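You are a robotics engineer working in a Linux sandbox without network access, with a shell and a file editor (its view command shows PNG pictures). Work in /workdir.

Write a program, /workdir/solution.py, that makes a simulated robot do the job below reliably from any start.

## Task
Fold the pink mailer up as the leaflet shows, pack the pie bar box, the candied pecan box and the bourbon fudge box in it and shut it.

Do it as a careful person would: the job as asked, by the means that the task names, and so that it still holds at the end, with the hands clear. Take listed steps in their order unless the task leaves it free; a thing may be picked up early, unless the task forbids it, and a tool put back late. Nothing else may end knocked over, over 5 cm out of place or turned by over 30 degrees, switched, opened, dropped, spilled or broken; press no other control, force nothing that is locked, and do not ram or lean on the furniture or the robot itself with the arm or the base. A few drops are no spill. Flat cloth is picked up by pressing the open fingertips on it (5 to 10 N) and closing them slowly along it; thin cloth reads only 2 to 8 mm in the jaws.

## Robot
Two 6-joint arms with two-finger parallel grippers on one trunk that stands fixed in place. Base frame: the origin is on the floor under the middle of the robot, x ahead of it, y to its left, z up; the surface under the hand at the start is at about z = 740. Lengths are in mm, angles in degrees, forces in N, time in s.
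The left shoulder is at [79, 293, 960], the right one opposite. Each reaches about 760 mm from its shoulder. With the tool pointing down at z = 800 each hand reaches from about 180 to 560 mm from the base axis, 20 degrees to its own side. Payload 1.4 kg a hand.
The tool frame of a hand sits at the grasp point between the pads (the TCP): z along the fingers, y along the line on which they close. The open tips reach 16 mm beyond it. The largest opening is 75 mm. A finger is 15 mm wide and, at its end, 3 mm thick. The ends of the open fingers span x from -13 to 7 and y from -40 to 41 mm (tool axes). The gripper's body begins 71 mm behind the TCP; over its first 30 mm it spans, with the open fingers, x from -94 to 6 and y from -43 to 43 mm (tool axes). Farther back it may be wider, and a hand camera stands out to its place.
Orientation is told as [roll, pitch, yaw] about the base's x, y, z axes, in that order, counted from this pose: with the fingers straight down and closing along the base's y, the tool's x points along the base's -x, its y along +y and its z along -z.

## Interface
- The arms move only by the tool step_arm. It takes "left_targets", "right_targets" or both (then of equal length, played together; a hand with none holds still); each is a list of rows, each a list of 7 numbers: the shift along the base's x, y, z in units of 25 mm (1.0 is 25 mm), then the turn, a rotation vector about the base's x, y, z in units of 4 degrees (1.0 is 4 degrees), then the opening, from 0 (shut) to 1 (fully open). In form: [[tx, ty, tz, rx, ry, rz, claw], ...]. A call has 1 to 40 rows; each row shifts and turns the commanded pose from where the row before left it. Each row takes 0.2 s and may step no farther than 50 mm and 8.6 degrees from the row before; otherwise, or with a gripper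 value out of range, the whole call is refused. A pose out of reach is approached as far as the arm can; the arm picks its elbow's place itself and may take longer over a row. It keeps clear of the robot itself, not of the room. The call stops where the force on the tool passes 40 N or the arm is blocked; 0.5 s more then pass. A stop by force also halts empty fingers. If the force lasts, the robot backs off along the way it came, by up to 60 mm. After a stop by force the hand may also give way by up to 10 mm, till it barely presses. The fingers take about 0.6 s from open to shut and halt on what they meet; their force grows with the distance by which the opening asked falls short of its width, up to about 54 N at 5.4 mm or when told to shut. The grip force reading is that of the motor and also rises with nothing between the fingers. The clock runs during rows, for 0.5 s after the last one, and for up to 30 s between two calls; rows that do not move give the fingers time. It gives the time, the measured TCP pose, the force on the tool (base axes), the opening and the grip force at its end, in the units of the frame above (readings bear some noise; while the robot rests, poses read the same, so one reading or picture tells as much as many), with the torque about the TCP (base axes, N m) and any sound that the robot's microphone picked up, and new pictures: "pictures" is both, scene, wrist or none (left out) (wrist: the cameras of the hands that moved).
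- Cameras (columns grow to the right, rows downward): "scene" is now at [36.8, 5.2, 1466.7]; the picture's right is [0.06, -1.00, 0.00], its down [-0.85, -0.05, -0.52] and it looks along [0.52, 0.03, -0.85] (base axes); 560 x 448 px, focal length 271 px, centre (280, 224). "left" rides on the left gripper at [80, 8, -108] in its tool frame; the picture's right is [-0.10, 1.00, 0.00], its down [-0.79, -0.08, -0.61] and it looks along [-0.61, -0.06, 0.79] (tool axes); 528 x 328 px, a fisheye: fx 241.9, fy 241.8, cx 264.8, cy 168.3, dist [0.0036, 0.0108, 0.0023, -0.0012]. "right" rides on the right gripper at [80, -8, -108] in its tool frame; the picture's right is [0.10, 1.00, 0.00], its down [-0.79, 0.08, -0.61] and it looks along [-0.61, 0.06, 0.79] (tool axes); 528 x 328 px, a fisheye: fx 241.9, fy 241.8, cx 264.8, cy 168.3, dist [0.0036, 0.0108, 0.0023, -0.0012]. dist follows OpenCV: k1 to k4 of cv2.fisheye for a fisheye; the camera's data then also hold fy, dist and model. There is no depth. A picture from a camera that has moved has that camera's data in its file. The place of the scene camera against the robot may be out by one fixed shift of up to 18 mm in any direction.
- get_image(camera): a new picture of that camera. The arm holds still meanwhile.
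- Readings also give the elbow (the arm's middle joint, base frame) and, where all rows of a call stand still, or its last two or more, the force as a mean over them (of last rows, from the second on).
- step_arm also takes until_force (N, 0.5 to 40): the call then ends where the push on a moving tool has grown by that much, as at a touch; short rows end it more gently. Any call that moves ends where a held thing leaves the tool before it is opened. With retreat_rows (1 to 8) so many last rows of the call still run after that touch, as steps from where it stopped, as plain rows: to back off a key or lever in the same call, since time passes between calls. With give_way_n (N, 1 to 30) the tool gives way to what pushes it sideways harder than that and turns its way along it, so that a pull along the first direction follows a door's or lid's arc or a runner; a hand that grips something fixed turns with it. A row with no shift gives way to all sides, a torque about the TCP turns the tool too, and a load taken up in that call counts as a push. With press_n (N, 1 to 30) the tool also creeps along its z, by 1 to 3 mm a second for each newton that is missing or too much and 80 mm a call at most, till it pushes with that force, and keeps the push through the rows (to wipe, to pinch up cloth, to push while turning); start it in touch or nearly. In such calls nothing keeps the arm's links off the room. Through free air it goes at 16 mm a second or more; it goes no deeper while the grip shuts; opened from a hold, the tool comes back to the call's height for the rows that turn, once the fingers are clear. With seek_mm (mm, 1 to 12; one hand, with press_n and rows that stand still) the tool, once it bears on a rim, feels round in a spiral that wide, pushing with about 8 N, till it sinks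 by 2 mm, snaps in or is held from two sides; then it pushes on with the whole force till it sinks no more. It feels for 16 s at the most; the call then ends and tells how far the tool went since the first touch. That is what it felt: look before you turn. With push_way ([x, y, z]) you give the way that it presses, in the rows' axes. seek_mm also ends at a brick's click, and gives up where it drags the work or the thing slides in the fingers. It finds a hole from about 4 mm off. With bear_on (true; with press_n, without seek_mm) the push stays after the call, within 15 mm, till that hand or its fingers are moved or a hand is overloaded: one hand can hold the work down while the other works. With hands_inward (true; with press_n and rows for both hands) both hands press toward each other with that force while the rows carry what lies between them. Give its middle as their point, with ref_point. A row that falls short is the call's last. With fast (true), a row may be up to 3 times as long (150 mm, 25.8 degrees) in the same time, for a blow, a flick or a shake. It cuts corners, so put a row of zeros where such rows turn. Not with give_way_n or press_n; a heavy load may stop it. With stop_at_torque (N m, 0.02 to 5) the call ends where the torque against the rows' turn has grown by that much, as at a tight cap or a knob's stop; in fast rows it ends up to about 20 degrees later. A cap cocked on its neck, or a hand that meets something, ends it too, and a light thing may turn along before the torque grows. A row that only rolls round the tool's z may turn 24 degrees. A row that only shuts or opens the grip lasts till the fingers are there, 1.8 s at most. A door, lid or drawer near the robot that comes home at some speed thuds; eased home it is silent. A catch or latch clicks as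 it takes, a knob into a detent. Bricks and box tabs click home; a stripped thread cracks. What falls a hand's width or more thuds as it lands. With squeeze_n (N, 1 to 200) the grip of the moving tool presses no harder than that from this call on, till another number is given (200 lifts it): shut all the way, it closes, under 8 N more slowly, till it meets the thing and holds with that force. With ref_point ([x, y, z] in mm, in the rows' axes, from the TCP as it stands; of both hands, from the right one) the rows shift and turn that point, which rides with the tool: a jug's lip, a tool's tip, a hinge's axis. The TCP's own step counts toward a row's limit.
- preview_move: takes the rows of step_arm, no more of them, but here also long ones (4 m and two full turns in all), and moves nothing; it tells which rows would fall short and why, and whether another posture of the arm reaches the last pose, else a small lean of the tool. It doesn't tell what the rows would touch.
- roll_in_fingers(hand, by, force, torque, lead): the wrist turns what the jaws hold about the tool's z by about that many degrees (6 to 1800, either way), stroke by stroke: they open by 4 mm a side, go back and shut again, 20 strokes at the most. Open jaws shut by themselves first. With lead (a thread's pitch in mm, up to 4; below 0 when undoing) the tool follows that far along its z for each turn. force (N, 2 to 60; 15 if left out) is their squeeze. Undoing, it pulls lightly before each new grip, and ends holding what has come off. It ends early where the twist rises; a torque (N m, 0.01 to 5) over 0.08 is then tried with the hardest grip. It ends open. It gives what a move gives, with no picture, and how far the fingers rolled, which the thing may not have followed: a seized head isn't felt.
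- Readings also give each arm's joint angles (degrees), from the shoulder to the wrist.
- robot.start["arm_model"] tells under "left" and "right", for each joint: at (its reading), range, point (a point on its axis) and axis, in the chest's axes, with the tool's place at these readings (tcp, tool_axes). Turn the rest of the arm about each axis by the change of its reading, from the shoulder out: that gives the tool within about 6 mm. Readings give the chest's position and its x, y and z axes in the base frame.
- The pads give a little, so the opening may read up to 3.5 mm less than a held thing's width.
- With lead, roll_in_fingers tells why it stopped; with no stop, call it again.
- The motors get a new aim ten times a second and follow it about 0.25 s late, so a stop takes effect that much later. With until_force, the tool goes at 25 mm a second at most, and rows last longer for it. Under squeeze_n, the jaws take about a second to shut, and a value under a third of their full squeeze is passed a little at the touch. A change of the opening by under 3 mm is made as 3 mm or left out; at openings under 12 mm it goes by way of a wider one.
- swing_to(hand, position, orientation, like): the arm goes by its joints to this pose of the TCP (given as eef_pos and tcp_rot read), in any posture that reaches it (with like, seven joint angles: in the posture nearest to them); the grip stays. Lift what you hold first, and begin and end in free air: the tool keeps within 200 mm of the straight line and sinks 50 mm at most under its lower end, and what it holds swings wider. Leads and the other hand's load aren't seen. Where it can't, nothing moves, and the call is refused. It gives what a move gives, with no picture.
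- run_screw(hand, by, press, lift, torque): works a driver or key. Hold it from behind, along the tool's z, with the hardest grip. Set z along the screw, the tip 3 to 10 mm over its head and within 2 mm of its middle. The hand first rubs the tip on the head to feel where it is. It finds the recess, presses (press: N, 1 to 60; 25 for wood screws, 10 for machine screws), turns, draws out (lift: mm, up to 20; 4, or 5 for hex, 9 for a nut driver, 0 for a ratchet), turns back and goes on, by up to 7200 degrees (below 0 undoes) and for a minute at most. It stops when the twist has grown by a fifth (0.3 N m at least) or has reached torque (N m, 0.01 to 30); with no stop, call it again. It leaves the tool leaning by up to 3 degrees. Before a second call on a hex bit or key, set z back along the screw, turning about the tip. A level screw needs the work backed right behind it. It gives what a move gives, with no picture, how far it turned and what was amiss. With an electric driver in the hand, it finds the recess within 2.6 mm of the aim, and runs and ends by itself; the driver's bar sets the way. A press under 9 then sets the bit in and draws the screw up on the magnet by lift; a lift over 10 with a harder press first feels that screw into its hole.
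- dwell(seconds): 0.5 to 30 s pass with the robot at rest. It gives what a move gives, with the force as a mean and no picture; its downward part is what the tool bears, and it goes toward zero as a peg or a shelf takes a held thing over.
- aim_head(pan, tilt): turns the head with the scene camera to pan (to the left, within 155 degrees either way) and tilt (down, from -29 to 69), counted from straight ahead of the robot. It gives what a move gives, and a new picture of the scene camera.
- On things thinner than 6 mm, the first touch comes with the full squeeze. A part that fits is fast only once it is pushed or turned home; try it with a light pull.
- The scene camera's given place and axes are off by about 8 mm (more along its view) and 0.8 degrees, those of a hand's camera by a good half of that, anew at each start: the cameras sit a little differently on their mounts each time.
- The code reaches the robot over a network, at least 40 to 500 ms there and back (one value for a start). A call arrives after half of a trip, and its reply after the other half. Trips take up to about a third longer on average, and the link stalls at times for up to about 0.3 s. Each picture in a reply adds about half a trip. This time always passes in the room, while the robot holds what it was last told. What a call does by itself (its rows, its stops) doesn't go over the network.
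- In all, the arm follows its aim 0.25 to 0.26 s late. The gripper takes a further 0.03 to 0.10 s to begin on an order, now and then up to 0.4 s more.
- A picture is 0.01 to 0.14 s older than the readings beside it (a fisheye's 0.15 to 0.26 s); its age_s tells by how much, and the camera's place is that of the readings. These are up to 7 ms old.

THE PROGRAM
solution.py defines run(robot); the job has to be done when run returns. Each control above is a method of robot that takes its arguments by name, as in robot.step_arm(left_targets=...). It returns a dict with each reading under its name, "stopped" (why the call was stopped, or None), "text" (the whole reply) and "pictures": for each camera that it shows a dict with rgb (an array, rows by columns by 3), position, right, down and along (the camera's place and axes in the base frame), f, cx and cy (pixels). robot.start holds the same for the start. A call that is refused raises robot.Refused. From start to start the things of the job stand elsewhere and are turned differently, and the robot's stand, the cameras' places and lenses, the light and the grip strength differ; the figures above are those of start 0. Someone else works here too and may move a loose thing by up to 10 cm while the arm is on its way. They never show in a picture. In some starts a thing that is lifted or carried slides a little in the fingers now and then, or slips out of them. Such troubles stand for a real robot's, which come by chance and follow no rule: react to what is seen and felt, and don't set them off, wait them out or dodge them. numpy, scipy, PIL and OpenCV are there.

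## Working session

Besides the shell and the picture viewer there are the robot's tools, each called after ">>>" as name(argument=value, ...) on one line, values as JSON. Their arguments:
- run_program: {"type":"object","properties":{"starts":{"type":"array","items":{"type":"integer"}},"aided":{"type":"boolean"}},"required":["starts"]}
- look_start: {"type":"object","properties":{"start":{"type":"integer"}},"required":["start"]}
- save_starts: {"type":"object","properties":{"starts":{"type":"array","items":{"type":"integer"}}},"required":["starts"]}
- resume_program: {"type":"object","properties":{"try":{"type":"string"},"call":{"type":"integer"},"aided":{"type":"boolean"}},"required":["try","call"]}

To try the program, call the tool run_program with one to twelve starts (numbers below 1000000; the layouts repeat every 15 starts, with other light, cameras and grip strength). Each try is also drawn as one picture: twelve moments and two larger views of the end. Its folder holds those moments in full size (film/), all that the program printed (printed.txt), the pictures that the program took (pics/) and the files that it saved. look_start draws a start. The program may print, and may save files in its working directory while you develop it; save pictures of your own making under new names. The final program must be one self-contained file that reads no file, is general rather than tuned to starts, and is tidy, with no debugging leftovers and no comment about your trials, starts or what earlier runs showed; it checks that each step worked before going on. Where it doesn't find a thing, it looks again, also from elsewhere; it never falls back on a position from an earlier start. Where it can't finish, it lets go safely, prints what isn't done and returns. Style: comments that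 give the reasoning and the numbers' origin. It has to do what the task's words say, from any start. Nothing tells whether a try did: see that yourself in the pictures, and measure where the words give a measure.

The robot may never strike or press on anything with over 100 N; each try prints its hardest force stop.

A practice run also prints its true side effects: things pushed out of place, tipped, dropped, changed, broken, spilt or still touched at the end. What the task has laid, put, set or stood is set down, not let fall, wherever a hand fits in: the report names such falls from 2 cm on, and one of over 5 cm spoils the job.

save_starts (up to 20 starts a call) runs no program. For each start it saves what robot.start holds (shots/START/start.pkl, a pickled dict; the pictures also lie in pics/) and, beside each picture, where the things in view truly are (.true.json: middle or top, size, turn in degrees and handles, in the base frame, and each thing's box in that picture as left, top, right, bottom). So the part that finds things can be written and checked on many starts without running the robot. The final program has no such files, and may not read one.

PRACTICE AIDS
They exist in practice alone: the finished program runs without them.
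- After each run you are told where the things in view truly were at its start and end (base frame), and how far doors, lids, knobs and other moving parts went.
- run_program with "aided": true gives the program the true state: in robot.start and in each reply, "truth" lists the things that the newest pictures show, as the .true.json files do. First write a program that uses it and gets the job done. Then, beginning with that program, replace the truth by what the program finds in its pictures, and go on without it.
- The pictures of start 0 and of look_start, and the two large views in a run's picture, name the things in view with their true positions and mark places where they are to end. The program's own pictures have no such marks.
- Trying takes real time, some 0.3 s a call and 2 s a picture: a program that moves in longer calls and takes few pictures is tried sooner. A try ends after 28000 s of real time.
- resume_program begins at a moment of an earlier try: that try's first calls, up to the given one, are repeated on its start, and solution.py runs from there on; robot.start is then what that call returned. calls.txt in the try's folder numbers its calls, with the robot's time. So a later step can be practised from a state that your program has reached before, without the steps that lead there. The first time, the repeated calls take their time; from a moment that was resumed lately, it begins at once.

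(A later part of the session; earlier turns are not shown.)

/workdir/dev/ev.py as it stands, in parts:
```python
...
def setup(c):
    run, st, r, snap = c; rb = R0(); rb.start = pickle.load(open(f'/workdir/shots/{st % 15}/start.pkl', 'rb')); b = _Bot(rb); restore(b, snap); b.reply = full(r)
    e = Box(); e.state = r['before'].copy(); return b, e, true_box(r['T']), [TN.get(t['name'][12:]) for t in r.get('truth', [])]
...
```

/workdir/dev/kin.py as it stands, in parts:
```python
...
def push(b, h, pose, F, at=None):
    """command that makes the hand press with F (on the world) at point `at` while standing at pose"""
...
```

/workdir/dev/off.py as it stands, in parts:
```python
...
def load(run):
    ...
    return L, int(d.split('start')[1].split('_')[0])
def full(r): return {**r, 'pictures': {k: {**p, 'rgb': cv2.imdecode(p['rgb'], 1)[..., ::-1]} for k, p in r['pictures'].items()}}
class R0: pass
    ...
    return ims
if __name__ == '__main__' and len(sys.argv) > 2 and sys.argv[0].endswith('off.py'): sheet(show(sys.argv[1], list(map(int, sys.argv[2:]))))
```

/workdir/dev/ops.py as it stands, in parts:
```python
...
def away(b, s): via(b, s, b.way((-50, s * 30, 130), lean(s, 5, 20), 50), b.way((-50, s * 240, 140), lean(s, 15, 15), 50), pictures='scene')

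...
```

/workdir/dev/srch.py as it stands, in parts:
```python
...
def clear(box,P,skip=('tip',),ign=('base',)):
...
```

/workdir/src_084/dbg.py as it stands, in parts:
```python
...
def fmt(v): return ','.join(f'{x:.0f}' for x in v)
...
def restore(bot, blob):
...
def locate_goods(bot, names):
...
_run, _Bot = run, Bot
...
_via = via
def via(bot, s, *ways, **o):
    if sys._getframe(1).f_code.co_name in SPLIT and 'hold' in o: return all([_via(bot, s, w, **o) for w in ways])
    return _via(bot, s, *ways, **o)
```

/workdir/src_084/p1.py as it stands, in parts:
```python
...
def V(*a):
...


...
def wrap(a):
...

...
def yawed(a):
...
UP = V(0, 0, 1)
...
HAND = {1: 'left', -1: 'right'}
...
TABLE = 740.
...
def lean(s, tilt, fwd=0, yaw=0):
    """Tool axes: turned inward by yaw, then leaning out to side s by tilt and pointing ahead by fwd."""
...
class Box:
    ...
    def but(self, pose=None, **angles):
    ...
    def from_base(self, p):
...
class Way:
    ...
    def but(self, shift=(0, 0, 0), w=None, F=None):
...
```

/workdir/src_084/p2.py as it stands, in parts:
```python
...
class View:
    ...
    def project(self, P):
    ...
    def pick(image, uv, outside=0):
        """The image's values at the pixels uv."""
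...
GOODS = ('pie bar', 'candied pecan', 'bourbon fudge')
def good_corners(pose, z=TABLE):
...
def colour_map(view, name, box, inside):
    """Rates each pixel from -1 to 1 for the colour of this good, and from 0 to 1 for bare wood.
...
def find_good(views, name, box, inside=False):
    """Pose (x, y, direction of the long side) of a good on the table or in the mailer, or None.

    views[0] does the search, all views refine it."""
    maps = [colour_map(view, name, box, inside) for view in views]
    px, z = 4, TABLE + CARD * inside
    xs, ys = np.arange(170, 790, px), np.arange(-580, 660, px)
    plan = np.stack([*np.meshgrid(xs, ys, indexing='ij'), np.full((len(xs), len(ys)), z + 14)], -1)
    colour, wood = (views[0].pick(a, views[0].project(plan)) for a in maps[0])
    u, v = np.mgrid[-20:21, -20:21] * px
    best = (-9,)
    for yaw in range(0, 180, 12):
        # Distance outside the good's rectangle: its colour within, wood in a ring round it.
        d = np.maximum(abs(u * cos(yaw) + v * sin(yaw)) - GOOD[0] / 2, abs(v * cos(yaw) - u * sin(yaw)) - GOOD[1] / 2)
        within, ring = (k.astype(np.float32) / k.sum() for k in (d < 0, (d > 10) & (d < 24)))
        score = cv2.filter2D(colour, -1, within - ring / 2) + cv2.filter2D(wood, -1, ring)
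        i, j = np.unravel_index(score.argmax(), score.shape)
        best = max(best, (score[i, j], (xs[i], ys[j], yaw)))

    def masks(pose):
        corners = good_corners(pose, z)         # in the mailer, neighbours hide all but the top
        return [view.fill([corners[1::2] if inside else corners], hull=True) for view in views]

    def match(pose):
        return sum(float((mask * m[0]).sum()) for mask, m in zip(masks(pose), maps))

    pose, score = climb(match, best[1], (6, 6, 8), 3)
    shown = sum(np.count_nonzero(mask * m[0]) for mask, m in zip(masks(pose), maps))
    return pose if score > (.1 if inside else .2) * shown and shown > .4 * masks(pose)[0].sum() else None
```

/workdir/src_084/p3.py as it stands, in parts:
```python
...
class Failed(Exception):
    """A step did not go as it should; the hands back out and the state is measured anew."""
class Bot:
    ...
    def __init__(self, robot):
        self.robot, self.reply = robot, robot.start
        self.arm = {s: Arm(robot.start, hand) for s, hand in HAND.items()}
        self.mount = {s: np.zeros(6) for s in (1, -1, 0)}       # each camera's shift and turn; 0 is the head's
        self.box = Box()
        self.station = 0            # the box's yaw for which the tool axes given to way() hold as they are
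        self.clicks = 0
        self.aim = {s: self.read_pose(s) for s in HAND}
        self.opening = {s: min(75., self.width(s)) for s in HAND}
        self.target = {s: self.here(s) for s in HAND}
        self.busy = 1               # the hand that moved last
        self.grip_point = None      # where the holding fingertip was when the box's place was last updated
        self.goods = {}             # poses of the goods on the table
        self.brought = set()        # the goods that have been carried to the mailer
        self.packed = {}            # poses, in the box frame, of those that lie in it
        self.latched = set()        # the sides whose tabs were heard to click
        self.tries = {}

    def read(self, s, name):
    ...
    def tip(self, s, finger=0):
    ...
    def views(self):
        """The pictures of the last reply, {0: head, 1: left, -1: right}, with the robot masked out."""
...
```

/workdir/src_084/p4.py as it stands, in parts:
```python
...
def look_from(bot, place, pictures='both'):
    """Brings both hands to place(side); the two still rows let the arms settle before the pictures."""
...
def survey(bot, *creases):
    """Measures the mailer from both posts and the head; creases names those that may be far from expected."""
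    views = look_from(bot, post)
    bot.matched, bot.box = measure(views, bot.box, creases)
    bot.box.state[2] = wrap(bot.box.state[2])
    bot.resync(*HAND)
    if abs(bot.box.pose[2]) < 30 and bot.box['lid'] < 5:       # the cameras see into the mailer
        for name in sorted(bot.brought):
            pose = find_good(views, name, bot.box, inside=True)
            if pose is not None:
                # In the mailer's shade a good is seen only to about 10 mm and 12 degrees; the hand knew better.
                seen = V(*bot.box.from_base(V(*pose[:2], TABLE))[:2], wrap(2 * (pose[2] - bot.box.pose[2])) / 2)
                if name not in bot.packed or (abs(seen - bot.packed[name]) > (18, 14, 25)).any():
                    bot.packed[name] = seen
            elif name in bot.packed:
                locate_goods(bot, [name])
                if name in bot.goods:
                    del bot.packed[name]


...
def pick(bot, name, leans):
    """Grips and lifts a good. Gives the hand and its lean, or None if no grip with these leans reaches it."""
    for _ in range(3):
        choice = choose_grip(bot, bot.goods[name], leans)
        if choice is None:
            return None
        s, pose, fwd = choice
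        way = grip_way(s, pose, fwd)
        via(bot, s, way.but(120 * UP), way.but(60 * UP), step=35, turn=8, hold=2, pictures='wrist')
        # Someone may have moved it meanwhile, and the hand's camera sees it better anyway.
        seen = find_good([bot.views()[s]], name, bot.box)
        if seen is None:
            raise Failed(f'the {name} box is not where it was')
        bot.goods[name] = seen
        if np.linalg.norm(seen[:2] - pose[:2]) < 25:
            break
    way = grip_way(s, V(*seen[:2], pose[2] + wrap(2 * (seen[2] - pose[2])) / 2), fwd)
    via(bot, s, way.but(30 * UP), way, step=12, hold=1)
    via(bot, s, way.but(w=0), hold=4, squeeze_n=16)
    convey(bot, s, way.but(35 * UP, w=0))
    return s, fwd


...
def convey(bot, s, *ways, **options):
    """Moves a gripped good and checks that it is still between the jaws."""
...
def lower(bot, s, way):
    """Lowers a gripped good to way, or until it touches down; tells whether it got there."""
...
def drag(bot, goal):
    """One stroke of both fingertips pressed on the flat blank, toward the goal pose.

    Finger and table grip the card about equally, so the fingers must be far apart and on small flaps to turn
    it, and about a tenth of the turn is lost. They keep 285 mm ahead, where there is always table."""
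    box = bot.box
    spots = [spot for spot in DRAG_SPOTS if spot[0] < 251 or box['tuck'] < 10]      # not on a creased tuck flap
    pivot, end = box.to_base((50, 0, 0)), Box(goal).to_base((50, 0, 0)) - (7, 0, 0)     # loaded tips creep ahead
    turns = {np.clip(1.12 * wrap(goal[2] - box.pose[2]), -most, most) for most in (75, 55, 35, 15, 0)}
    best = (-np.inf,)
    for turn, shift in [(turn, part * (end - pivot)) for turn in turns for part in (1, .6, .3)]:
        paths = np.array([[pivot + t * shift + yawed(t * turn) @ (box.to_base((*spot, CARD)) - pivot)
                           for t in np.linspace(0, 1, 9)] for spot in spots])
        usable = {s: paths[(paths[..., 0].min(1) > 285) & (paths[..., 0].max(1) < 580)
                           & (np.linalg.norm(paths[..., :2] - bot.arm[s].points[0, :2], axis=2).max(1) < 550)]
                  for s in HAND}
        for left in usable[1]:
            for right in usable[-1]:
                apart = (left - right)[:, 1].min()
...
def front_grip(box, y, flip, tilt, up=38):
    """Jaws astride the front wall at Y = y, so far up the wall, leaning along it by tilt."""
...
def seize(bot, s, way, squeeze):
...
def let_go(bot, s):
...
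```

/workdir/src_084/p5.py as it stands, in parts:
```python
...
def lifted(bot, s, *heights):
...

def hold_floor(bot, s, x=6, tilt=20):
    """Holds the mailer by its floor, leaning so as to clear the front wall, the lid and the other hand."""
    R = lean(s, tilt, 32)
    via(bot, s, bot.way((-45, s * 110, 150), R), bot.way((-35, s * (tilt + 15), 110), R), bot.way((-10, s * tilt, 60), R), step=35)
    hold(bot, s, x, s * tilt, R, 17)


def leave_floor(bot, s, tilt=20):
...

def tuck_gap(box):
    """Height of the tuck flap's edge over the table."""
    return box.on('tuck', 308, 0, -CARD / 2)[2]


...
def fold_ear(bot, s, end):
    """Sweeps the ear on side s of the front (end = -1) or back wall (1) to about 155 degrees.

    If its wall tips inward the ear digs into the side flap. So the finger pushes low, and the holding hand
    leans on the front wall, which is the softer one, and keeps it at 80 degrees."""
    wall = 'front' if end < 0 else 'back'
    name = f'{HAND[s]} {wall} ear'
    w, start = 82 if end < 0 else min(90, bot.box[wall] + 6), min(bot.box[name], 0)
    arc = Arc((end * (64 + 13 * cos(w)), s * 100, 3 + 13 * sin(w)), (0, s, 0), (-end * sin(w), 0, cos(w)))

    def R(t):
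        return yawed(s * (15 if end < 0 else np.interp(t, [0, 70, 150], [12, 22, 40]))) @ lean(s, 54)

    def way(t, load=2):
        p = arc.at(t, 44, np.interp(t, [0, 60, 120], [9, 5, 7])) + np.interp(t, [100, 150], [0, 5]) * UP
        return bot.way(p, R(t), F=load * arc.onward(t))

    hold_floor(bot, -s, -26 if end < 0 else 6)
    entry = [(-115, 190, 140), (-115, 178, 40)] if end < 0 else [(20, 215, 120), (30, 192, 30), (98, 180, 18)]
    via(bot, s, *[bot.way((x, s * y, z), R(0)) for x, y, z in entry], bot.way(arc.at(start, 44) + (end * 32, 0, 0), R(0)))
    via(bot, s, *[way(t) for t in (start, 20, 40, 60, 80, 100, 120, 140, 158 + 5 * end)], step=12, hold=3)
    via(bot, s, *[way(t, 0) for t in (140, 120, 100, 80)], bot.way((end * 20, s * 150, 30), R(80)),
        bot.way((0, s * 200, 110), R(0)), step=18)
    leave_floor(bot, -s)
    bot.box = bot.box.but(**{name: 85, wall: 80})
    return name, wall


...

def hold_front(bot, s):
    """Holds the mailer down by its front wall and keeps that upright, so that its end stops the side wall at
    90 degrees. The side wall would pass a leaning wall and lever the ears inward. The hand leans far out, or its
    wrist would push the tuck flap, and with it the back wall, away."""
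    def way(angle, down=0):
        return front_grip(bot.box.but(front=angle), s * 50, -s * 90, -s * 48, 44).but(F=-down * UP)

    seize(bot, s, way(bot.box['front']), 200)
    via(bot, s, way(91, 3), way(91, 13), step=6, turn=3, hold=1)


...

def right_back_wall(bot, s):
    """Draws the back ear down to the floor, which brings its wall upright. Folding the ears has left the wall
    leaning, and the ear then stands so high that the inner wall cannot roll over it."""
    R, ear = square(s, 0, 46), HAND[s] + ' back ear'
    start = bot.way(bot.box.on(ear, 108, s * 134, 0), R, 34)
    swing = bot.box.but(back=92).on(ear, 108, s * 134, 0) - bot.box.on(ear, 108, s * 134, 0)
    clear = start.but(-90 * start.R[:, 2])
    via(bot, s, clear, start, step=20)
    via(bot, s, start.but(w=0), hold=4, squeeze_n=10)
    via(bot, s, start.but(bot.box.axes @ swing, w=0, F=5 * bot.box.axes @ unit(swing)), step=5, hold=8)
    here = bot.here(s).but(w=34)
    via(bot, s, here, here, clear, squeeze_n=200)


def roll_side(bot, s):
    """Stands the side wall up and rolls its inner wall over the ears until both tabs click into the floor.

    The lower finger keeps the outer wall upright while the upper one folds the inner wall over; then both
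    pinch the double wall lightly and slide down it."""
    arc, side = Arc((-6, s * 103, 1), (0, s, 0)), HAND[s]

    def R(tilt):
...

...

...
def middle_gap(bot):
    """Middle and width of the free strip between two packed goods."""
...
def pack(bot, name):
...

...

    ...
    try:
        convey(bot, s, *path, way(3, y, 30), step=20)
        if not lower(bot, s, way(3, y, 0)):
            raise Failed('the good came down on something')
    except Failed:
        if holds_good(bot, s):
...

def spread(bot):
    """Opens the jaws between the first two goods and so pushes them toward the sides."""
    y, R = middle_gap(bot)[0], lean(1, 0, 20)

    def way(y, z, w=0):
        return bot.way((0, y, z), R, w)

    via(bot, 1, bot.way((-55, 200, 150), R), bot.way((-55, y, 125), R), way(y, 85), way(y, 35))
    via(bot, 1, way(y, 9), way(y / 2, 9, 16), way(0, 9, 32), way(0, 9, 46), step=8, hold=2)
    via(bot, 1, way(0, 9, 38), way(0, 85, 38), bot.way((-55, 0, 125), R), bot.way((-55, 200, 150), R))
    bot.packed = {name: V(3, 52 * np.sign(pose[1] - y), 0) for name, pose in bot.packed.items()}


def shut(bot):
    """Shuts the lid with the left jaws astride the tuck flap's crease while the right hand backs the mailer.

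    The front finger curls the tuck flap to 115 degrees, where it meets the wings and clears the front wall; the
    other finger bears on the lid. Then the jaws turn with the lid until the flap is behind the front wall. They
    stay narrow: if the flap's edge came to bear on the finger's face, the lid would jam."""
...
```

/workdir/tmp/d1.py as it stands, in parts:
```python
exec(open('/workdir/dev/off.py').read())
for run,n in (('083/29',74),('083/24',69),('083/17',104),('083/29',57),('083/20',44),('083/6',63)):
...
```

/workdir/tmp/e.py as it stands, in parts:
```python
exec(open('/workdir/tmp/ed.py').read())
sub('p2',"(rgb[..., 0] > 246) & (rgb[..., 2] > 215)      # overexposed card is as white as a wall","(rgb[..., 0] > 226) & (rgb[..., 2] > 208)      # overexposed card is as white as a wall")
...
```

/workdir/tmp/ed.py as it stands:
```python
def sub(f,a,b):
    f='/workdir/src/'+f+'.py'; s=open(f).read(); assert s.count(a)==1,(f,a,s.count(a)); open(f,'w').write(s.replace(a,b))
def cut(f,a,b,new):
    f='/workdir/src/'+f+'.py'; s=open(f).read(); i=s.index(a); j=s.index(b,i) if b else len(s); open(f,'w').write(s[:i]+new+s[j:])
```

```bash
cd /workdir && cat > tmp/e85.py <<'P'
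exec(open('/workdir/tmp/ed.py').read())
# --- survey: the hand knows where it laid a good; only one that got away is looked for inside
cut('p4', "    if abs(bot.box.pose[2]) < 30 and bot.box['lid'] < 5:", "def via(", '''    for name in sorted(bot.brought - set(bot.packed)):
        # It left the jaws on its way, so it may have fallen into the mailer.
        pose = find_good(views, name, bot.box, inside=True)
        if pose is not None:
            seen = V(*bot.box.from_base(V(*pose[:2], TABLE))[:2], wrap(2 * (pose[2] - bot.box.pose[2])) / 2)
            if (abs(good_corners(seen)[:, :2]) < (75, 110)).all():
                bot.packed[name] = seen
    bot.brought.clear()


''')
sub('p4', "    via(bot, s, way.but(30 * UP), way, step=12, hold=1)\n", "    via(bot, s, way.but(30 * UP), way, step=12, hold=1, until_force=14)\n")
sub('p3', "# the goods that have been carried to the mailer", "# the good that is being carried to the mailer")
# --- ears
sub('p5', '''def hold_floor(bot, s, x=6, tilt=20):''', '''def hold_floor(bot, s, x=6, tilt=20):''')
cut('p5', "def hold_front(bot, s):", "def right_back_wall", "")
sub('p5', "def tuck_gap(box):", '''def hold_front(bot, s, angle=91):
    """Holds the mailer down by its front wall and keeps that at this angle. The hand leans far out, or its
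    wrist would push the tuck flap, and with it the back wall, away."""
    def way(angle, down=0):
        return front_grip(bot.box.but(front=angle), s * 50, -s * 90, -s * 48, 44).but(F=-down * UP)

    seize(bot, s, way(bot.box['front']), 200)
    via(bot, s, way(angle, 3), way(angle, 13), step=6, turn=3, hold=1)


def leave_front(bot, s):
    via(bot, s, *lifted(bot, s, 2))
    let_go(bot, s)


def tuck_gap(box):''')
sub('p5', '''    The lower finger keeps the outer wall upright while the upper one folds the inner wall over; then both
    pinch the double wall lightly and slide down it."""''', '''    The other hand keeps the front wall upright, so that its end stops the side wall at 90 degrees; that would
    pass a leaning wall and lever the ears inward. The lower finger keeps the outer wall upright while the upper
    one folds the inner wall over; then both pinch the double wall lightly and slide down it."""''')
sub('p5', '''So the finger pushes low, and the holding hand
    leans on the front wall, which is the softer one, and keeps it at 80 degrees."""''', '''So the finger pushes low, and the holding hand
    keeps the front wall, which is the softer one, at 80 degrees."""''')
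sub('p5', "    hold_floor(bot, -s, -26 if end < 0 else 6)\n", "    hold_front(bot, -s, w) if end < 0 else hold_floor(bot, -s)\n")
sub('p5', '''158 + 5 * end)], step=12, hold=3)
''', '''158 + 5 * end)], step=12, hold=3)
    # A folded ear lies over the card in every view, so the finger has to tell whether it came through.
    swept = np.linalg.norm(bot.tip(s) - bot.target[s].p) < 20
''')
sub('p5', '''    leave_floor(bot, -s)
    bot.box = bot.box.but(**{name: 85, wall: 80})''', '''    (leave_front if end < 0 else leave_floor)(bot, -s)
    bot.box[name] = 85 if swept else 35''')
# --- packing
sub('p5', '''        if not lower(bot, s, way(3, y, 0)):
            raise Failed('the good came down on something')
''', '''        for aside_by in (4, -8, None):
            if lower(bot, s, way(3, y, 0)):
                break
            if aside_by is None:
                bot.packed = {other: pose * (1, .8, 1) for other, pose in bot.packed.items()}       # spread anew
                raise Failed('the good came down on something')
            convey(bot, s, way(3, y, 30), way(3, y := y + aside_by, 30), step=8)
''')
cut('p5', "def spread(bot):", "def shut(", '''def spread(bot):
    """Puts the fingers between the first two goods and pushes each toward its side.

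    Leaning fingers are a wedge of about 10 degrees in plan, so the hand turns by half of that for each push."""
    y, R = middle_gap(bot)[0], lean(1, 0, 20)

    def way(y, z, w=0, yaw=0):
        return bot.way((4, y, z), yawed(yaw) @ R, w)

    via(bot, 1, bot.way((-55, 200, 150), R), bot.way((-55, y, 125), R), way(y, 85), way(y, 35))
    via(bot, 1, way(y, 9))
    for s in HAND:
        via(bot, 1, way(y, 9, 0, s * 5), way(s * 26, 9, 0, s * 5), step=6, hold=2)
    via(bot, 1, way(0, 9), way(0, 85), bot.way((-55, 0, 125), R), bot.way((-55, 200, 150), R))
    bot.packed = {name: V(3, 54 * np.sign(pose[1] - y), 0) for name, pose in bot.packed.items()}


''')
P
python3 tmp/e85.py && grep -n "brought" src/p*.py && cat > tmp/ring.py <<'P'
exec(open('/workdir/dev/off.py').read().replace("__main__","x"))
import glob
for run in sys.argv[1:]:
    L, st = load(run); o=[]
    for r in L:
        if 'snap0' in r and r.get('pictures'):
            rb = R0(); rb.start = pickle.load(open(f'/workdir/shots/{st % 15}/start.pkl', 'rb')); b = _Bot(rb); restore(b, r['snap0']); b.reply = full(r); v=b.views()[0]
            for n in GOODS:
                p=find_good([v],n,b.box)
                if p is None: continue
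                w=colour_map(v,n,b.box,False)[1]; t=r['T'].get(n+' box'); ok=t and np.linalg.norm(p[:2]-t['centre'][:2])<30
                P=np.array([(x,y,0) for x in np.linspace(-62,62,17) for y in np.linspace(-40,40,11) if abs(x)>55 or abs(y)>33])@yawed(p[2]).T+(*p[:2],TABLE+14)
                m=v.pick(w,v.project(P)).mean()
                if not ok or m<.55: o.append(f"{r['n']}{n[:3]}{'' if ok else '!'+fmt(p[:2])}:{m:.2f}")
    print(run,*o)
P
export OMP_NUM_THREADS=1; (python3 tmp/ring.py 084/3 084/6 084/11 084/17 084/19 083/29 082/13 & python3 tmp/ring.py 083/1 083/8 083/20 083/24 082/7 082/10 084/12; wait)
```

```text
src/p3.py:27:        self.brought = set()        # the good that is being carried to the mailer
src/p4.py:108:    for name in sorted(bot.brought - set(bot.packed)):
src/p4.py:115:    bot.brought.clear()
src/p4.py:266:    bot.brought.discard(name)
src/p5.py:359:    bot.brought.add(name)
083/1 26pie:0.43 35pie:0.43 302pie:0.47 313can:0.53
083/8
083/20 290pie!800,-82:0.22 312pie!800,-82:0.20
083/24 17bou:0.41 26bou:0.50 35pie:0.53 35bou:0.50 276pie:0.54 286pie!825,-140:0.00 309pie!825,-140:0.00 309bou:0.45
082/7
082/10
084/12
084/3 291pie!738,171:0.20 305pie!738,171:0.23 315pie!738,171:0.21 326pie!738,171:0.26
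084/6 17pie:0.43 17can:0.50 26pie:0.48 26can:0.51 35pie:0.48 35can:0.37 305pie:0.48 305bou:0.31 315pie!705,194:0.14 315bou:0.23 325pie!705,194:0.18 325bou:0.21 340pie!694,198:0.21 340bou:0.25
084/11 275pie!798,137:0.05 289pie!798,137:0.05 305pie!798,137:0.06 321pie!798,137:0.05 337pie!798,137:0.03
084/17 17bou:0.00 26bou:0.02 35can:0.47 35bou:0.02 44pie:0.53 44bou:0.00 300pie:0.50 300bou:0.10 311pie!752,-206:0.00 311can:0.40 311bou:0.04 326pie!752,-206:0.00 326bou:0.04
084/19
083/29 297pie!816,-63:0.15
082/13 281pie!808,-152:0.00 296pie!808,-152:0.00
```

```bash
cd /workdir && diff <(cat src_084/p[1-6].py) <(cat src/p[1-6].py) | grep -c '^[<>]' && sed -n '/^def fold_ear/,/^def crease_side/p;/^def pack/,/^def shut/p' src/p5.py && sed -n '/^def survey/,/^def via/p' src/p4.py
```

```text
95
def fold_ear(bot, s, end):
    """Sweeps the ear on side s of the front (end = -1) or back wall (1) to about 155 degrees.

    If its wall tips inward the ear digs into the side flap. So the finger pushes low, and the holding hand
    keeps the front wall, which is the softer one, at 80 degrees."""
    wall = 'front' if end < 0 else 'back'
    name = f'{HAND[s]} {wall} ear'
    w, start = 82 if end < 0 else min(90, bot.box[wall] + 6), min(bot.box[name], 0)
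    arc = Arc((end * (64 + 13 * cos(w)), s * 100, 3 + 13 * sin(w)), (0, s, 0), (-end * sin(w), 0, cos(w)))

    def R(t):
        return yawed(s * (15 if end < 0 else np.interp(t, [0, 70, 150], [12, 22, 40]))) @ lean(s, 54)

    def way(t, load=2):
        p = arc.at(t, 44, np.interp(t, [0, 60, 120], [9, 5, 7])) + np.interp(t, [100, 150], [0, 5]) * UP
        return bot.way(p, R(t), F=load * arc.onward(t))

    hold_front(bot, -s, w) if end < 0 else hold_floor(bot, -s)
    entry = [(-115, 190, 140), (-115, 178, 40)] if end < 0 else [(20, 215, 120), (30, 192, 30), (98, 180, 18)]
    via(bot, s, *[bot.way((x, s * y, z), R(0)) for x, y, z in entry], bot.way(arc.at(start, 44) + (end * 32, 0, 0), R(0)))
    via(bot, s, *[way(t) for t in (start, 20, 40, 60, 80, 100, 120, 140, 158 + 5 * end)], step=12, hold=3)
    # A folded ear lies over the card in every view, so the finger has to tell whether it came through.
    swept = np.linalg.norm(bot.tip(s) - bot.target[s].p) < 20
    via(bot, s, *[way(t, 0) for t in (140, 120, 100, 80)], bot.way((end * 20, s * 150, 30), R(80)),
        bot.way((0, s * 200, 110), R(0)), step=18)
    (leave_front if end < 0 else leave_floor)(bot, -s)
    bot.box[name] = 85 if swept else 35
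    return name, wall


def crease_side(bot, s):
def pack(bot, name):
    locate_goods(bot, [other for other in GOODS if other not in bot.packed])
    if name not in bot.goods:
        raise Failed(f'the {name} box is not to be seen')
    held = pick(bot, name, (30, 24, 34))        # with these leans the hand fits between front wall and lid
    if held is None:
        return park(bot, name)
    s, fwd = held
    bot.brought.add(name)
    if len(bot.packed) == 2:
        y = middle_gap(bot)[0]
    else:
        y = 32 * (-np.sign(sum(pose[1] for pose in bot.packed.values())) or s)

    def way(x, y, z, w=0):
        return grip_way(s, V(*bot.box.to_base((x, y, 0))[:2], bot.box.pose[2]), fwd, TABLE + CARD + z).but(w=w)

    # The good stays low as long as it can, lest it slip, and passes ahead of the wing.
    path = [way(20, s * 195, 35), way(-8, s * 165, 78), way(-15, y, 78), way(3, y, 72)]
    try:
        convey(bot, s, *path, way(3, y, 30), step=20)
        for aside_by in (4, -8, None):
            if lower(bot, s, way(3, y, 0)):
                break
            if aside_by is None:
                bot.packed = {other: pose * (1, .8, 1) for other, pose in bot.packed.items()}       # spread anew
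                raise Failed('the good came down on something')
            convey(bot, s, way(3, y, 30), way(3, y := y + aside_by, 30), step=8)
    except Failed:
        if holds_good(bot, s):
            convey(bot, s, bot.here(s).but((path[-1].p[2] - bot.tip(s)[2]) * UP), path[1], step=20)
            lay_aside(bot, name, s, fwd)
        raise
    bot.packed[name] = V(3, y, 0)
    here = bot.here(s).but(w=53)
    via(bot, s, here, here, here, here.but(25 * UP), way(-5, y, 80, 53), way(-45, y, 115, 53), way(-45, s * 200, 140, 53),
        step=15, squeeze_n=200)


def spread(bot):
    """Puts the fingers between the first two goods and pushes each toward its side.

    Leaning fingers are a wedge of about 10 degrees in plan, so the hand turns by half of that for each push."""
    y, R = middle_gap(bot)[0], lean(1, 0, 20)

    def way(y, z, w=0, yaw=0):
        return bot.way((4, y, z), yawed(yaw) @ R, w)

    via(bot, 1, bot.way((-55, 200, 150), R), bot.way((-55, y, 125), R), way(y, 85), way(y, 35))
    via(bot, 1, way(y, 9))
    for s in HAND:
        via(bot, 1, way(y, 9, 0, s * 5), way(s * 26, 9, 0, s * 5), step=6, hold=2)
    via(bot, 1, way(0, 9), way(0, 85), bot.way((-55, 0, 125), R), bot.way((-55, 200, 150), R))
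    bot.packed = {name: V(3, 54 * np.sign(pose[1] - y), 0) for name, pose in bot.packed.items()}


def shut(bot):
def survey(bot, *creases):
    """Measures the mailer from both posts and the head; creases names those that may be far from expected."""
    views = look_from(bot, post)
    bot.matched, bot.box = measure(views, bot.box, creases)
    bot.box.state[2] = wrap(bot.box.state[2])
    bot.resync(*HAND)
    for name in sorted(bot.brought - set(bot.packed)):
        # It left the jaws on its way, so it may have fallen into the mailer.
        pose = find_good(views, name, bot.box, inside=True)
        if pose is not None:
            seen = V(*bot.box.from_base(V(*pose[:2], TABLE))[:2], wrap(2 * (pose[2] - bot.box.pose[2])) / 2)
            if (abs(good_corners(seen)[:, :2]) < (75, 110)).all():
                bot.packed[name] = seen
    bot.brought.clear()


def via(bot, s, *ways, **options):
```

```bash
cd /workdir && cat > tmp/e85b.py <<'P'
exec(open('/workdir/tmp/ed.py').read())
cut('p4', "    for name in sorted(bot.brought - set(bot.packed)):", "def via(", "\n\n")
sub('p4', "    bot.brought.discard(name)\n", "")
sub('p3', "# the good that is being carried to the mailer", "# the goods that have been carried toward the mailer")
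sub('p5', '''def pack(bot, name):
    locate_goods(bot, [other for other in GOODS if other not in bot.packed])
    if name not in bot.goods:
        raise Failed(f'the {name} box is not to be seen')
''', '''def look_inside(bot, name):
    """A good that left the jaws on its way and is not on the table may have fallen into the mailer."""
    pose = find_good(look_from(bot, post), name, bot.box, inside=True) if name in bot.brought else None
    if pose is not None:
        pose = V(*bot.box.from_base(V(*pose[:2], TABLE))[:2], wrap(2 * (pose[2] - bot.box.pose[2])) / 2)
    if pose is None or (abs(good_corners(pose)[:, :2]) > (75, 110)).any():
        raise Failed(f'the {name} box is not to be seen')
    bot.packed[name] = pose


def pack(bot, name):
    """Lays a good in the mailer. It is there if the jaws still held it when it touched down on the floor."""
    locate_goods(bot, [other for other in GOODS if other not in bot.packed])
    if name not in bot.goods:
        return look_inside(bot, name)
''')
sub('p2', '''        score = cv2.filter2D(colour, -1, within - ring / 2) + cv2.filter2D(wood, -1, ring)
''', '''        around = cv2.filter2D(wood, -1, ring)
        score = cv2.filter2D(colour, -1, within - ring / 2) + around
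        score[(xs[:, None] > 660) & (around < .33)] = -9        # the leaflet's drawings, which have paper round them
''')
sub('p2', "    best = (-9,)\n", "    best = (-np.inf,)\n")
P
python3 tmp/e85b.py && ./mk "" && export OMP_NUM_THREADS=1 && (python3 dev/dry2.py 4 q | tail -8 & python3 tmp/ring.py 084/3 084/6 083/20 082/13; wait); grep -h "^== .*carry" runs/084_start12/trace.txt runs/084_start6/trace.txt runs/084_start19/trace.txt | cut -c1-60 | head -12; grep -h "^== 2[6-9].* pack\|^== 2[6-9].*spread" runs/084_start11/trace.txt | cut -c1-60
```

```text
   park bou 528,-297,168 27 -> 420,-440,0
   park pie 386,239,52 27 -> 480,420,0
  ! crease_tuck:1227 ARMS 27@12 /13
time 801 calls 302
084/3 291pie!738,171:0.20 305pie!738,171:0.23 315pie!738,171:0.21 326pie!738,171:0.26
084/6 17pie:0.43 17can:0.50 26pie:0.48 26can:0.51 35pie:0.48 35can:0.37 305pie:0.48 305bou:0.31 315pie!704,196:0.13 315bou:0.23 325pie!696,197:0.25 325bou:0.21 340pie!696,204:0.22 340bou:0.25
083/20 290pie!800,-82:0.22 312pie!800,-82:0.20
082/13 281pie!808,-152:0.00 296pie!808,-152:0.00
== 119 carry[] M[416,4,-17] fr95 ba90 tu50 Lfe-36 Lbe-20 Rfe
== 128 carry[] M[431,-6,-1] fr95 ba90 tu50 Lfe-36 Lbe-20 Rfe
== 145 carry[] M[428,-1,-1] fr95 ba90 tu50 Lfe34 Lbe-20 Rfe-
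== 135 carry[] M[395,-9,-36] fr94 ba95 tu57 Lfe-36 Lbe-33 Rf
== 143 carry[] M[438,2,0] fr94 ba95 tu58 Lfe-36 Lbe-33 Rfe-3
== 161 carry[] M[440,3,1] fr94 ba95 tu58 Lfe87 Lbe-33 Rfe-34
== 188 carry[] M[437,5,2] fr94 ba95 tu58 Lfe87 Lbe85 Rfe90 R
== 265 carry[] M[392,2,5] fr91 ba89 li-3 tu51 Lfe90 Lbe90 Lo
== 283 carry[] M[392,0,-1] fr91 ba90 li-3 tu48 Lfe90 Lbe90 L
== 356 carry[] M[394,32,-57] fr90 ba89 li-24 tu46 Lfe90 Lbe9
== 364 carry[] M[402,38,-84] fr91 ba90 li-24 tu46 Lfe90 Lbe9
== 108 carry[] M[423,5,-16] fr94 ba88 tu50 Lfe-33 Lbe-14 Rfe
== 273 pack['pie bar'] M[389,2,-4] fr90 ba89 li-23 tu44 Lfe9
== 283 pack['candied pecan'] M[389,2,-4] fr90 ba89 li-23 tu4
== 287 spread M[389,3,-4] fr90 ba89 li-23 tu44 Lfe90 Lbe90 L
```

```bash
cd /workdir && cat > tmp/e85c.py <<'P'
exec(open('/workdir/tmp/ed.py').read())
sub('p2', "        score[(xs[:, None] > 660) & (around < .33)] = -9        # the leaflet's drawings, which have paper round them\n", "")
sub('p2', "        best = max(best, (score[i, j], (xs[i], ys[j], yaw)))\n", """        best = max(best, (score[i, j], (xs[i], ys[j], yaw), around[i, j]))
    if best[1][0] > 660 and best[2] < .33:      # one of the leaflet's drawings, which have paper round them
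        return None
""")
P
python3 tmp/e85c.py && ./mk "" && export OMP_NUM_THREADS=1 && (python3 tmp/ring.py 084/3 084/6 084/11 & python3 tmp/ring.py 083/20 082/13 084/17; wait); ./mk "CHEAT=False; FILM=('fold_ear',); STOP=lambda b: next_step(b)[0].__name__=='crease_side'" 084/12 128
```

```text
083/20 290pie!800,-82:0.22 312pie!800,-82:0.20
082/13 281pie!808,-152:0.00 296pie!808,-152:0.00
084/17 17bou:0.00 26bou:0.02 35can:0.47 35bou:0.02 44pie:0.53 44bou:0.00 300pie:0.50 300bou:0.10 311pie!752,-206:0.00 311can:0.40 311bou:0.04 326pie!752,-206:0.00 326bou:0.04
084/3 291pie!738,171:0.20 305pie!738,171:0.23 315pie!738,171:0.21 326pie!738,171:0.26
084/6 17pie:0.43 17can:0.50 26pie:0.48 26can:0.51 35pie:0.48 35can:0.37 305pie:0.48 305bou:0.31 315bou:0.23 325bou:0.21 340bou:0.25
084/11 275pie!798,137:0.05 289pie!798,137:0.05 305pie!798,137:0.06 321pie!798,137:0.05 337pie!798,137:0.03
```

>>> resume_program(try="084_start12", call=128, aided=true)

```text
start 12: the program ran to its end; ended at 489 s after 41 calls; force stops 0; side effects: none; picture: runs/085_start12/film.png
truly, at the start (base frame, mm): pink mailer middle [363.0, -15.0, 741.0], turned -134.0 degrees; pie bar box middle [307.0, 307.0, 750.0], turned -144.0 degrees; pink mailer inside top [366.0, -18.0, 743.0], turned -134.0 degrees; candied pecan box middle [537.0, 256.0, 750.0], turned 6.0 degrees; bourbon fudge box middle [426.0, -349.0, 750.0], turned 167.0 degrees; pink mailer left front ear middle [384.0, 143.0, 741.0], turned to -0.0 degrees (shut 90.0, open 0.0); pink mailer front wall middle [294.0, 51.0, 741.0], turned to 0.0 degrees (shut 90.0, open 0.0); pink mailer right outer wall middle [270.0, -113.0, 741.0], turned to 0.0 degrees (shut 90.0, open 0.0); pink mailer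 right front ear middle [206.0, -43.0, 741.0], turned to -0.0 degrees (shut 90.0, open 0.0); pink mailer right wall top middle [246.0, -138.0, 741.0], turned to 0.0 degrees (shut 90.0, open 0.0); pink mailer right inner wall middle [222.0, -163.0, 741.0], turned to 0.0 degrees (shut 90.0, open 0.0); pink mailer right back ear middle [343.0, -173.0, 741.0], turned to 0.0 degrees (shut 90.0, open 0.0); pink mailer left outer wall middle [456.0, 83.0, 741.0], turned to 0.0 degrees (shut 90.0, open 0.0); pink mailer left wall top middle [480.0, 108.0, 741.0], turned to 0.0 degrees (shut 90.0, open 0.0); pink mailer back wall middle [433.0, -81.0, 741.0], turned to -0.0 degrees (shut 90.0, open 0.0); pink mailer left inner wall middle [504.0, 133.0, 741.0], turned to 0.0 degrees (shut 90.0, open 0.0)
truly, at the end (base frame, mm): pink mailer middle [446.0, -11.0, 741.0], turned -92.0 degrees; pie bar box middle [417.0, 416.0, 750.0], turned -91.0 degrees; pink mailer inside top [450.0, -11.0, 743.0], turned -92.0 degrees; candied pecan box middle [478.0, 496.0, 750.0], turned 89.0 degrees; bourbon fudge box middle [414.0, -441.0, 750.0], turned -93.0 degrees; pink mailer right lid wing middle [536.0, -129.0, 865.0], turned to 0.1 degrees (shut 90.0, open 0.0); pink mailer right inner wall middle [439.0, -215.0, 742.0], turned to 0.0 degrees (shut 90.0, open 0.0); pink mailer left lid wing middle [544.0, 101.0, 865.0], turned to 0.2 degrees (shut 90.0, open 0.0); pink mailer right front ear middle [402.0, -110.0, 776.0], turned to 88.3 degrees (shut 90.0, open 0.0); pink mailer left inner wall middle [453.0, 193.0, 742.0], turned to -0.1 degrees (shut 90.0, open 0.0); pink mailer right wall top middle [440.0, -181.0, 742.0], turned to -0.0 degrees (shut 90.0, open 0.0);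 pink mailer left front ear middle [409.0, 92.0, 776.0], turned to 87.8 degrees (shut 90.0, open 0.0); pink mailer left wall top middle [452.0, 159.0, 742.0], turned to -0.1 degrees (shut 90.0, open 0.0); pink mailer right outer wall middle [441.0, -146.0, 742.0], turned to 0.2 degrees (shut 90.0, open 0.0); pink mailer right back ear middle [486.0, -115.0, 778.0], turned to 83.7 degrees (shut 90.0, open 0.0); pink mailer left outer wall middle [451.0, 124.0, 742.0], turned to 0.2 degrees (shut 90.0, open 0.0)
truly, parts that move: pink mailer left front ear turns from 90 (shut) to 0 (open) degrees: -0 at the start, -68.7 to 165.1 on the way, 87.8 at the end; pink mailer front wall turns from 90 (shut) to 0 (open) degrees: 0 at the start, 0 to 158.7 on the way, 81.6 at the end; pink mailer right outer wall turns from 90 (shut) to 0 (open) degrees: 0 at the start, -0.1 to 1.2 on the way, 0.2 at the end; pink mailer right front ear turns from 90 (shut) to 0 (open) degrees: -0 at the start, -68.7 to 166.5 on the way, 88.3 at the end; pink mailer right wall top turns from 90 (shut) to 0 (open) degrees: 0 at the start, 0 to 0 on the way, -0 at the end; pink mailer right inner wall turns from 90 (shut) to 0 (open) degrees: 0 at the start, 0 to 0 on the way, 0 at the end; pink mailer right back ear turns from 90 (shut) to 0 (open) degrees: 0 at the start, -45.4 to 159 on the way, 83.7 at the end; pink mailer left outer wall turns from 90 (shut) to 0 (open) degrees: 0 at the start, -0.1 to 1.2 on the way, 0.2 at the end
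```

```bash
cd /workdir; grep -v " scan\|survey:\|seize\|let_go\|leave" runs/085_start12/trace.txt | cut -c1-150; sed -n '/^def find_good/,/def masks/p' src/p2.py
```

```text
== 129  M[431,-6,-1] Lfe-36 Rfe-36 Rbe-20 | m0.96 e[-1,-1,-0]
133 hold_front:1172 r[-73,-53,41]F[-2,-5,20]w3
134 fold_ear:1314 l[-125,135,15]F[0,2,2]w0
135 fold_ear:1315 l[-54,70,23]F[3,2,-2]w0 M[438,-15,-5] fr82 ba81 Lfe165 Lbe-20 Rfe-37 Rbe-20
136 fold_ear:1318 l[-2,199,108]F[-0,-1,-2]w0
== 140 fold_ear[1, -1] M[437,-13,-4] fr82 ba81 Lfe88 Lbe-20 Rfe-37 Rbe-20 | m0.93 e[-1,-0,-0]
141 hold_floor:1155 r[-11,-21,57]F[-3,-2,2]w0
142 hold:1135 r[7,-21,23]F[-4,-2,2]w0
143 hold:1136 r[5,-21,8]F[-5,-5,11]w0
144 hold:1138 r[2,-24,4]F[-1,0,16]w0
145 fold_ear:1314 l[110,140,17]F[-7,-1,3]w0
146 fold_ear:1315 l[44,56,23]F[-2,0,2]w0 M[440,-10,-4] fr82 ba78 Lfe88 Lbe156 Rfe-36 Rbe-20
147 fold_ear:1318 l[-2,199,111]F[3,1,-1]w0
== 149 fold_ear[1, 1] M[440,-10,-4] fr82 ba78 Lfe88 Lbe156 Rfe-36 Rbe-20 | m0.89 e[-1,-1,-0]
153 hold_front:1172 l[-72,51,44]F[0,3,14]w3
154 fold_ear:1314 r[-126,-136,14]F[-1,-1,2]w0
155 fold_ear:1315 r[-55,-69,25]F[4,-2,-2]w0 M[448,-6,-1] fr81 ba78 Lfe88 Lbe82 Rfe166 Rbe-20
156 fold_ear:1318 r[-0,-200,109]F[1,1,-2]w0
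== 160 fold_ear[-1, -1] M[445,-10,-2] fr81 ba78 Lfe88 Lbe82 Rfe88 Rbe-20 | m0.86 e[-1,1,-0]
161 hold_floor:1155 l[-11,20,60]F[-4,3,0]w0
162 hold:1135 l[6,21,26]F[-4,2,1]w0
163 hold:1136 l[3,22,6]F[-3,2,4]w0
164 hold:1138 l[-0,26,2]F[2,-1,15]w0
165 fold_ear:1314 r[114,-144,16]F[-3,1,1]w0
166 fold_ear:1315 r[48,-60,25]F[-1,-1,2]w0 M[446,-11,-2] fr82 ba76 Lfe88 Lbe82 Rfe88 Rbe159
167 fold_ear:1318 r[0,-202,108]F[-1,1,-0]w0
== 169 fold_ear[-1, 1] M[446,-11,-2] fr82 ba76 Lfe88 Lbe82 Rfe88 Rbe84 | m0.88 e[-1,1,-0]
def find_good(views, name, box, inside=False):
    """Pose (x, y, direction of the long side) of a good on the table or in the mailer, or None.

    views[0] does the search, all views refine it."""
    maps = [colour_map(view, name, box, inside) for view in views]
    px, z = 4, TABLE + CARD * inside
    xs, ys = np.arange(170, 790, px), np.arange(-580, 660, px)
    plan = np.stack([*np.meshgrid(xs, ys, indexing='ij'), np.full((len(xs), len(ys)), z + 14)], -1)
    colour, wood = (views[0].pick(a, views[0].project(plan)) for a in maps[0])
    u, v = np.mgrid[-20:21, -20:21] * px
    best = (-np.inf,)
    for yaw in range(0, 180, 12):
        # Distance outside the good's rectangle: its colour within, wood in a ring round it.
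        d = np.maximum(abs(u * cos(yaw) + v * sin(yaw)) - GOOD[0] / 2, abs(v * cos(yaw) - u * sin(yaw)) - GOOD[1] / 2)
        within, ring = (k.astype(np.float32) / k.sum() for k in (d < 0, (d > 10) & (d < 24)))
        around = cv2.filter2D(wood, -1, ring)
        score = cv2.filter2D(colour, -1, within - ring / 2) + around
        i, j = np.unravel_index(score.argmax(), score.shape)
        best = max(best, (score[i, j], (xs[i], ys[j], yaw), around[i, j]))
    if best[1][0] > 660 and best[2] < .33:      # one of the leaflet's drawings, which have paper round them
        return None

    def masks(pose):
```

```bash
cd /workdir && cat > tmp/e85d.py <<'P'
exec(open('/workdir/tmp/ed.py').read())
sub('p2', """        best = max(best, (score[i, j], (xs[i], ys[j], yaw), around[i, j]))
    if best[1][0] > 660 and best[2] < .33:      # one of the leaflet's drawings, which have paper round them
        return None
""", "        best = max(best, (score[i, j], (xs[i], ys[j], yaw)))\n")
sub('p2', """        around = cv2.filter2D(wood, -1, ring)
        score = cv2.filter2D(colour, -1, within - ring / 2) + around
""", "        score = cv2.filter2D(colour, -1, within - ring / 2) + cv2.filter2D(wood, -1, ring)\n")
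sub('p2', "    shown = sum(np.count_nonzero(mask * m[0]) for mask, m in zip(masks(pose), maps))\n", """    around = np.linalg.norm(plan[..., :2] - pose[:2], axis=2)
    if pose[0] > 660 and wood[(around > 52) & (around < 70)].mean() < .33:
        return None         # one of the leaflet's drawings, which have paper round them
    shown = sum(np.count_nonzero(mask * m[0]) for mask, m in zip(masks(pose), maps))
""")
P
python3 tmp/e85d.py && ./mk "" && export OMP_NUM_THREADS=1 && sed -i 's/if not ok or m<.55:/if not ok or p[0]>640:/' tmp/ring.py && (python3 tmp/ring.py 084/3 084/6 084/11 & python3 tmp/ring.py 083/20 082/13 084/17 083/24; wait); ./mk "CHEAT=False; STOP=lambda b: len(b.packed)==3" 084/11 283
```

```text
084/3 291pie!738,171:0.20 305pie!738,171:0.23 315pie!738,171:0.21 326pie!738,171:0.26
084/6
084/11
083/20
082/13 17can:0.84
084/17
083/24
```

>>> resume_program(try="084_start11", call=283, aided=true)

```text
start 11: the program ran to its end; ended at 1204 s after 106 calls; force stops 0; side effects: none; picture: runs/086_start11/film.png
truly, at the start (base frame, mm): pink mailer middle [459.0, 104.0, 741.0], turned -45.0 degrees; pie bar box middle [402.0, 491.0, 750.0], turned 166.0 degrees; pink mailer inside top [462.0, 106.0, 743.0], turned -45.0 degrees; candied pecan box middle [571.0, 464.0, 750.0], turned 81.0 degrees; bourbon fudge box middle [499.0, -405.0, 750.0], turned 1.0 degrees; pink mailer front wall middle [392.0, 36.0, 741.0], turned to 0.0 degrees (shut 90.0, open 0.0); pink mailer left inner wall middle [315.0, 248.0, 741.0], turned to 0.0 degrees (shut 90.0, open 0.0); pink mailer left wall top middle [339.0, 224.0, 741.0], turned to 0.0 degrees (shut 90.0, open 0.0); pink mailer left front ear middle [302.0, 128.0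, 741.0], turned to -0.0 degrees (shut 90.0, open 0.0); pink mailer left back ear middle [435.0, 261.0, 741.0], turned to 0.0 degrees (shut 90.0, open 0.0); pink mailer left outer wall middle [364.0, 199.0, 741.0], turned to 0.0 degrees (shut 90.0, open 0.0); pink mailer right front ear middle [483.0, -54.0, 741.0], turned to -0.0 degrees (shut 90.0, open 0.0); pink mailer left lid wing middle [513.0, 320.0, 741.0], turned to 0.0 degrees (shut 90.0, open 0.0); pink mailer back wall middle [527.0, 171.0, 741.0], turned to -0.0 degrees (shut 90.0, open 0.0); pink mailer right outer wall middle [554.0, 8.0, 741.0], turned to 0.0 degrees (shut 90.0, open 0.0); pink mailer right wall top middle [579.0, -17.0, 741.0], turned to 0.0 degrees (shut 90.0, open 0.0)
truly, at the end (base frame, mm): pink mailer middle [389.0, 2.0, 741.0], turned -94.0 degrees; pie bar box middle [391.0, 61.0, 753.0], turned 88.0 degrees; pink mailer inside top [393.0, 2.0, 743.0], turned -94.0 degrees; candied pecan box middle [392.0, -46.0, 753.0], turned 85.0 degrees; bourbon fudge box middle [436.0, -430.0, 750.0], turned 91.0 degrees; pink mailer right lid wing middle [453.0, -90.0, 872.0], turned to 98.0 degrees (shut 90.0, open 0.0); pink mailer left lid wing middle [464.0, 87.0, 872.0], turned to 98.0 degrees (shut 90.0, open 0.0); pink mailer right wall top middle [383.0, -98.0, 805.0], turned to 82.3 degrees (shut 90.0, open 0.0); pink mailer left wall top middle [395.0, 102.0, 805.0], turned to 83.2 degrees (shut 90.0, open 0.0); pink mailer right outer wall middle [383.0, -101.0, 773.0], turned to 89.6 degrees (shut 90.0, open 0.0); pink mailer right inner wall middle [383.0, -94.0, 774.0], turned to 97.0 degrees (shut 90.0, open 0.0); pink mailer left outer wall middle [395.0, 106.0,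 773.0], turned to 89.6 degrees (shut 90.0, open 0.0); pink mailer left inner wall middle [395.0, 99.0, 774.0], turned to 96.1 degrees (shut 90.0, open 0.0); pink mailer tuck flap middle [495.0, -4.0, 945.0], turned to 43.8 degrees (shut 90.0, open 0.0); pink mailer lid middle [479.0, -3.0, 862.0], turned to -23.2 degrees (shut 90.0, open 0.0); pink mailer back wall middle [453.0, -2.0, 773.0], turned to 89.3 degrees (shut 90.0, open 0.0)
truly, parts that move: pink mailer front wall turns from 90 (shut) to 0 (open) degrees: 0 at the start, -0.1 to 151.9 on the way, 89.8 at the end; pink mailer left inner wall turns from 90 (shut) to 0 (open) degrees: 0 at the start, 0 to 107.8 on the way, 96.1 at the end; pink mailer left wall top turns from 90 (shut) to 0 (open) degrees: 0 at the start, 0 to 99.5 on the way, 83.2 at the end; pink mailer left front ear turns from 90 (shut) to 0 (open) degrees: -0 at the start, -45.2 to 162.4 on the way, 89.6 at the end; pink mailer left back ear turns from 90 (shut) to 0 (open) degrees: 0 at the start, -41.7 to 155.3 on the way, 89.6 at the end; pink mailer left outer wall turns from 90 (shut) to 0 (open) degrees: 0 at the start, -0.1 to 90.4 on the way, 89.6 at the end; pink mailer right front ear turns from 90 (shut) to 0 (open) degrees: -0 at the start, -45.2 to 152.6 on the way, 89.6 at the end; pink mailer left lid wing turns from 90 (shut) to 0 (open) degrees: 0 at the start, 0 to 172 on the way, 98 at the end
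  ! 298 lower:962 stopped in row 4 (right hand): the force on the tool changed by as much as was asked; the commanded 
  ! 300 lower:962 stopped in row 4 (right hand): the force on the tool changed by as much as was asked; the commanded 
  ! 302 lower:962 stopped in row 4 (right hand): the force on the tool changed by as much as was asked; the commanded 
  ! 305 lower:962 stopped in row 5 (right hand): the force on the tool changed by as much as was asked; the commanded 
  FAILED 306 pack['bourbon fudge'] FAILED the good came down on something
  ! 324 lower:962 stopped in row 4 (right hand): the force on the tool changed by as much as was asked; the commanded 
  ! 326 lower:962 stopped in row 5 (right hand): the force on the tool changed by as much as was asked; the commanded 
  ! 328 lower:962 stopped in row 4 (right hand): the force on the tool changed by as much as was asked; the commanded 
  ! 331 lower:962 stopped in row 5 (right hand): the force on the tool changed by as much as was asked; the commanded 
  FAILED 332 pack['bourbon fudge'] FAILED the good came down on something
  ! 350 lower:962 stopped in row 4 (right hand): the force on the tool changed by as much as was asked; the commanded 
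  ! 352 lower:962 stopped in row 5 (right hand): the force on the tool changed by as much as was asked; the commanded 
  ! 354 lower:962 stopped in row 3 (right hand): the force on the tool changed by as much as was asked; the commanded 
  ! 357 lower:962 stopped in row 5 (right hand): the force on the tool changed by as much as was asked; the commanded 
  FAILED 358 pack['bourbon fudge'] FAILED the good came down on something
  ! 376 lower:962 stopped in row 4 (right hand): the force on the tool changed by as much as was asked; the commanded 
  ! 378 lower:962 stopped in row 4 (right hand): the force on the tool changed by as much as was asked; the commanded 
  ! 380 lower:962 stopped in row 4 (right hand): the force on the tool changed by as much as was asked; the commanded 
  ! 383 lower:962 stopped in row 5 (right hand): the force on the tool changed by as much as was asked; the commanded 
  FAILED 384 pack['bourbon fudge'] FAILED the good came down on something
Not finished: ('spread',) did not work
```

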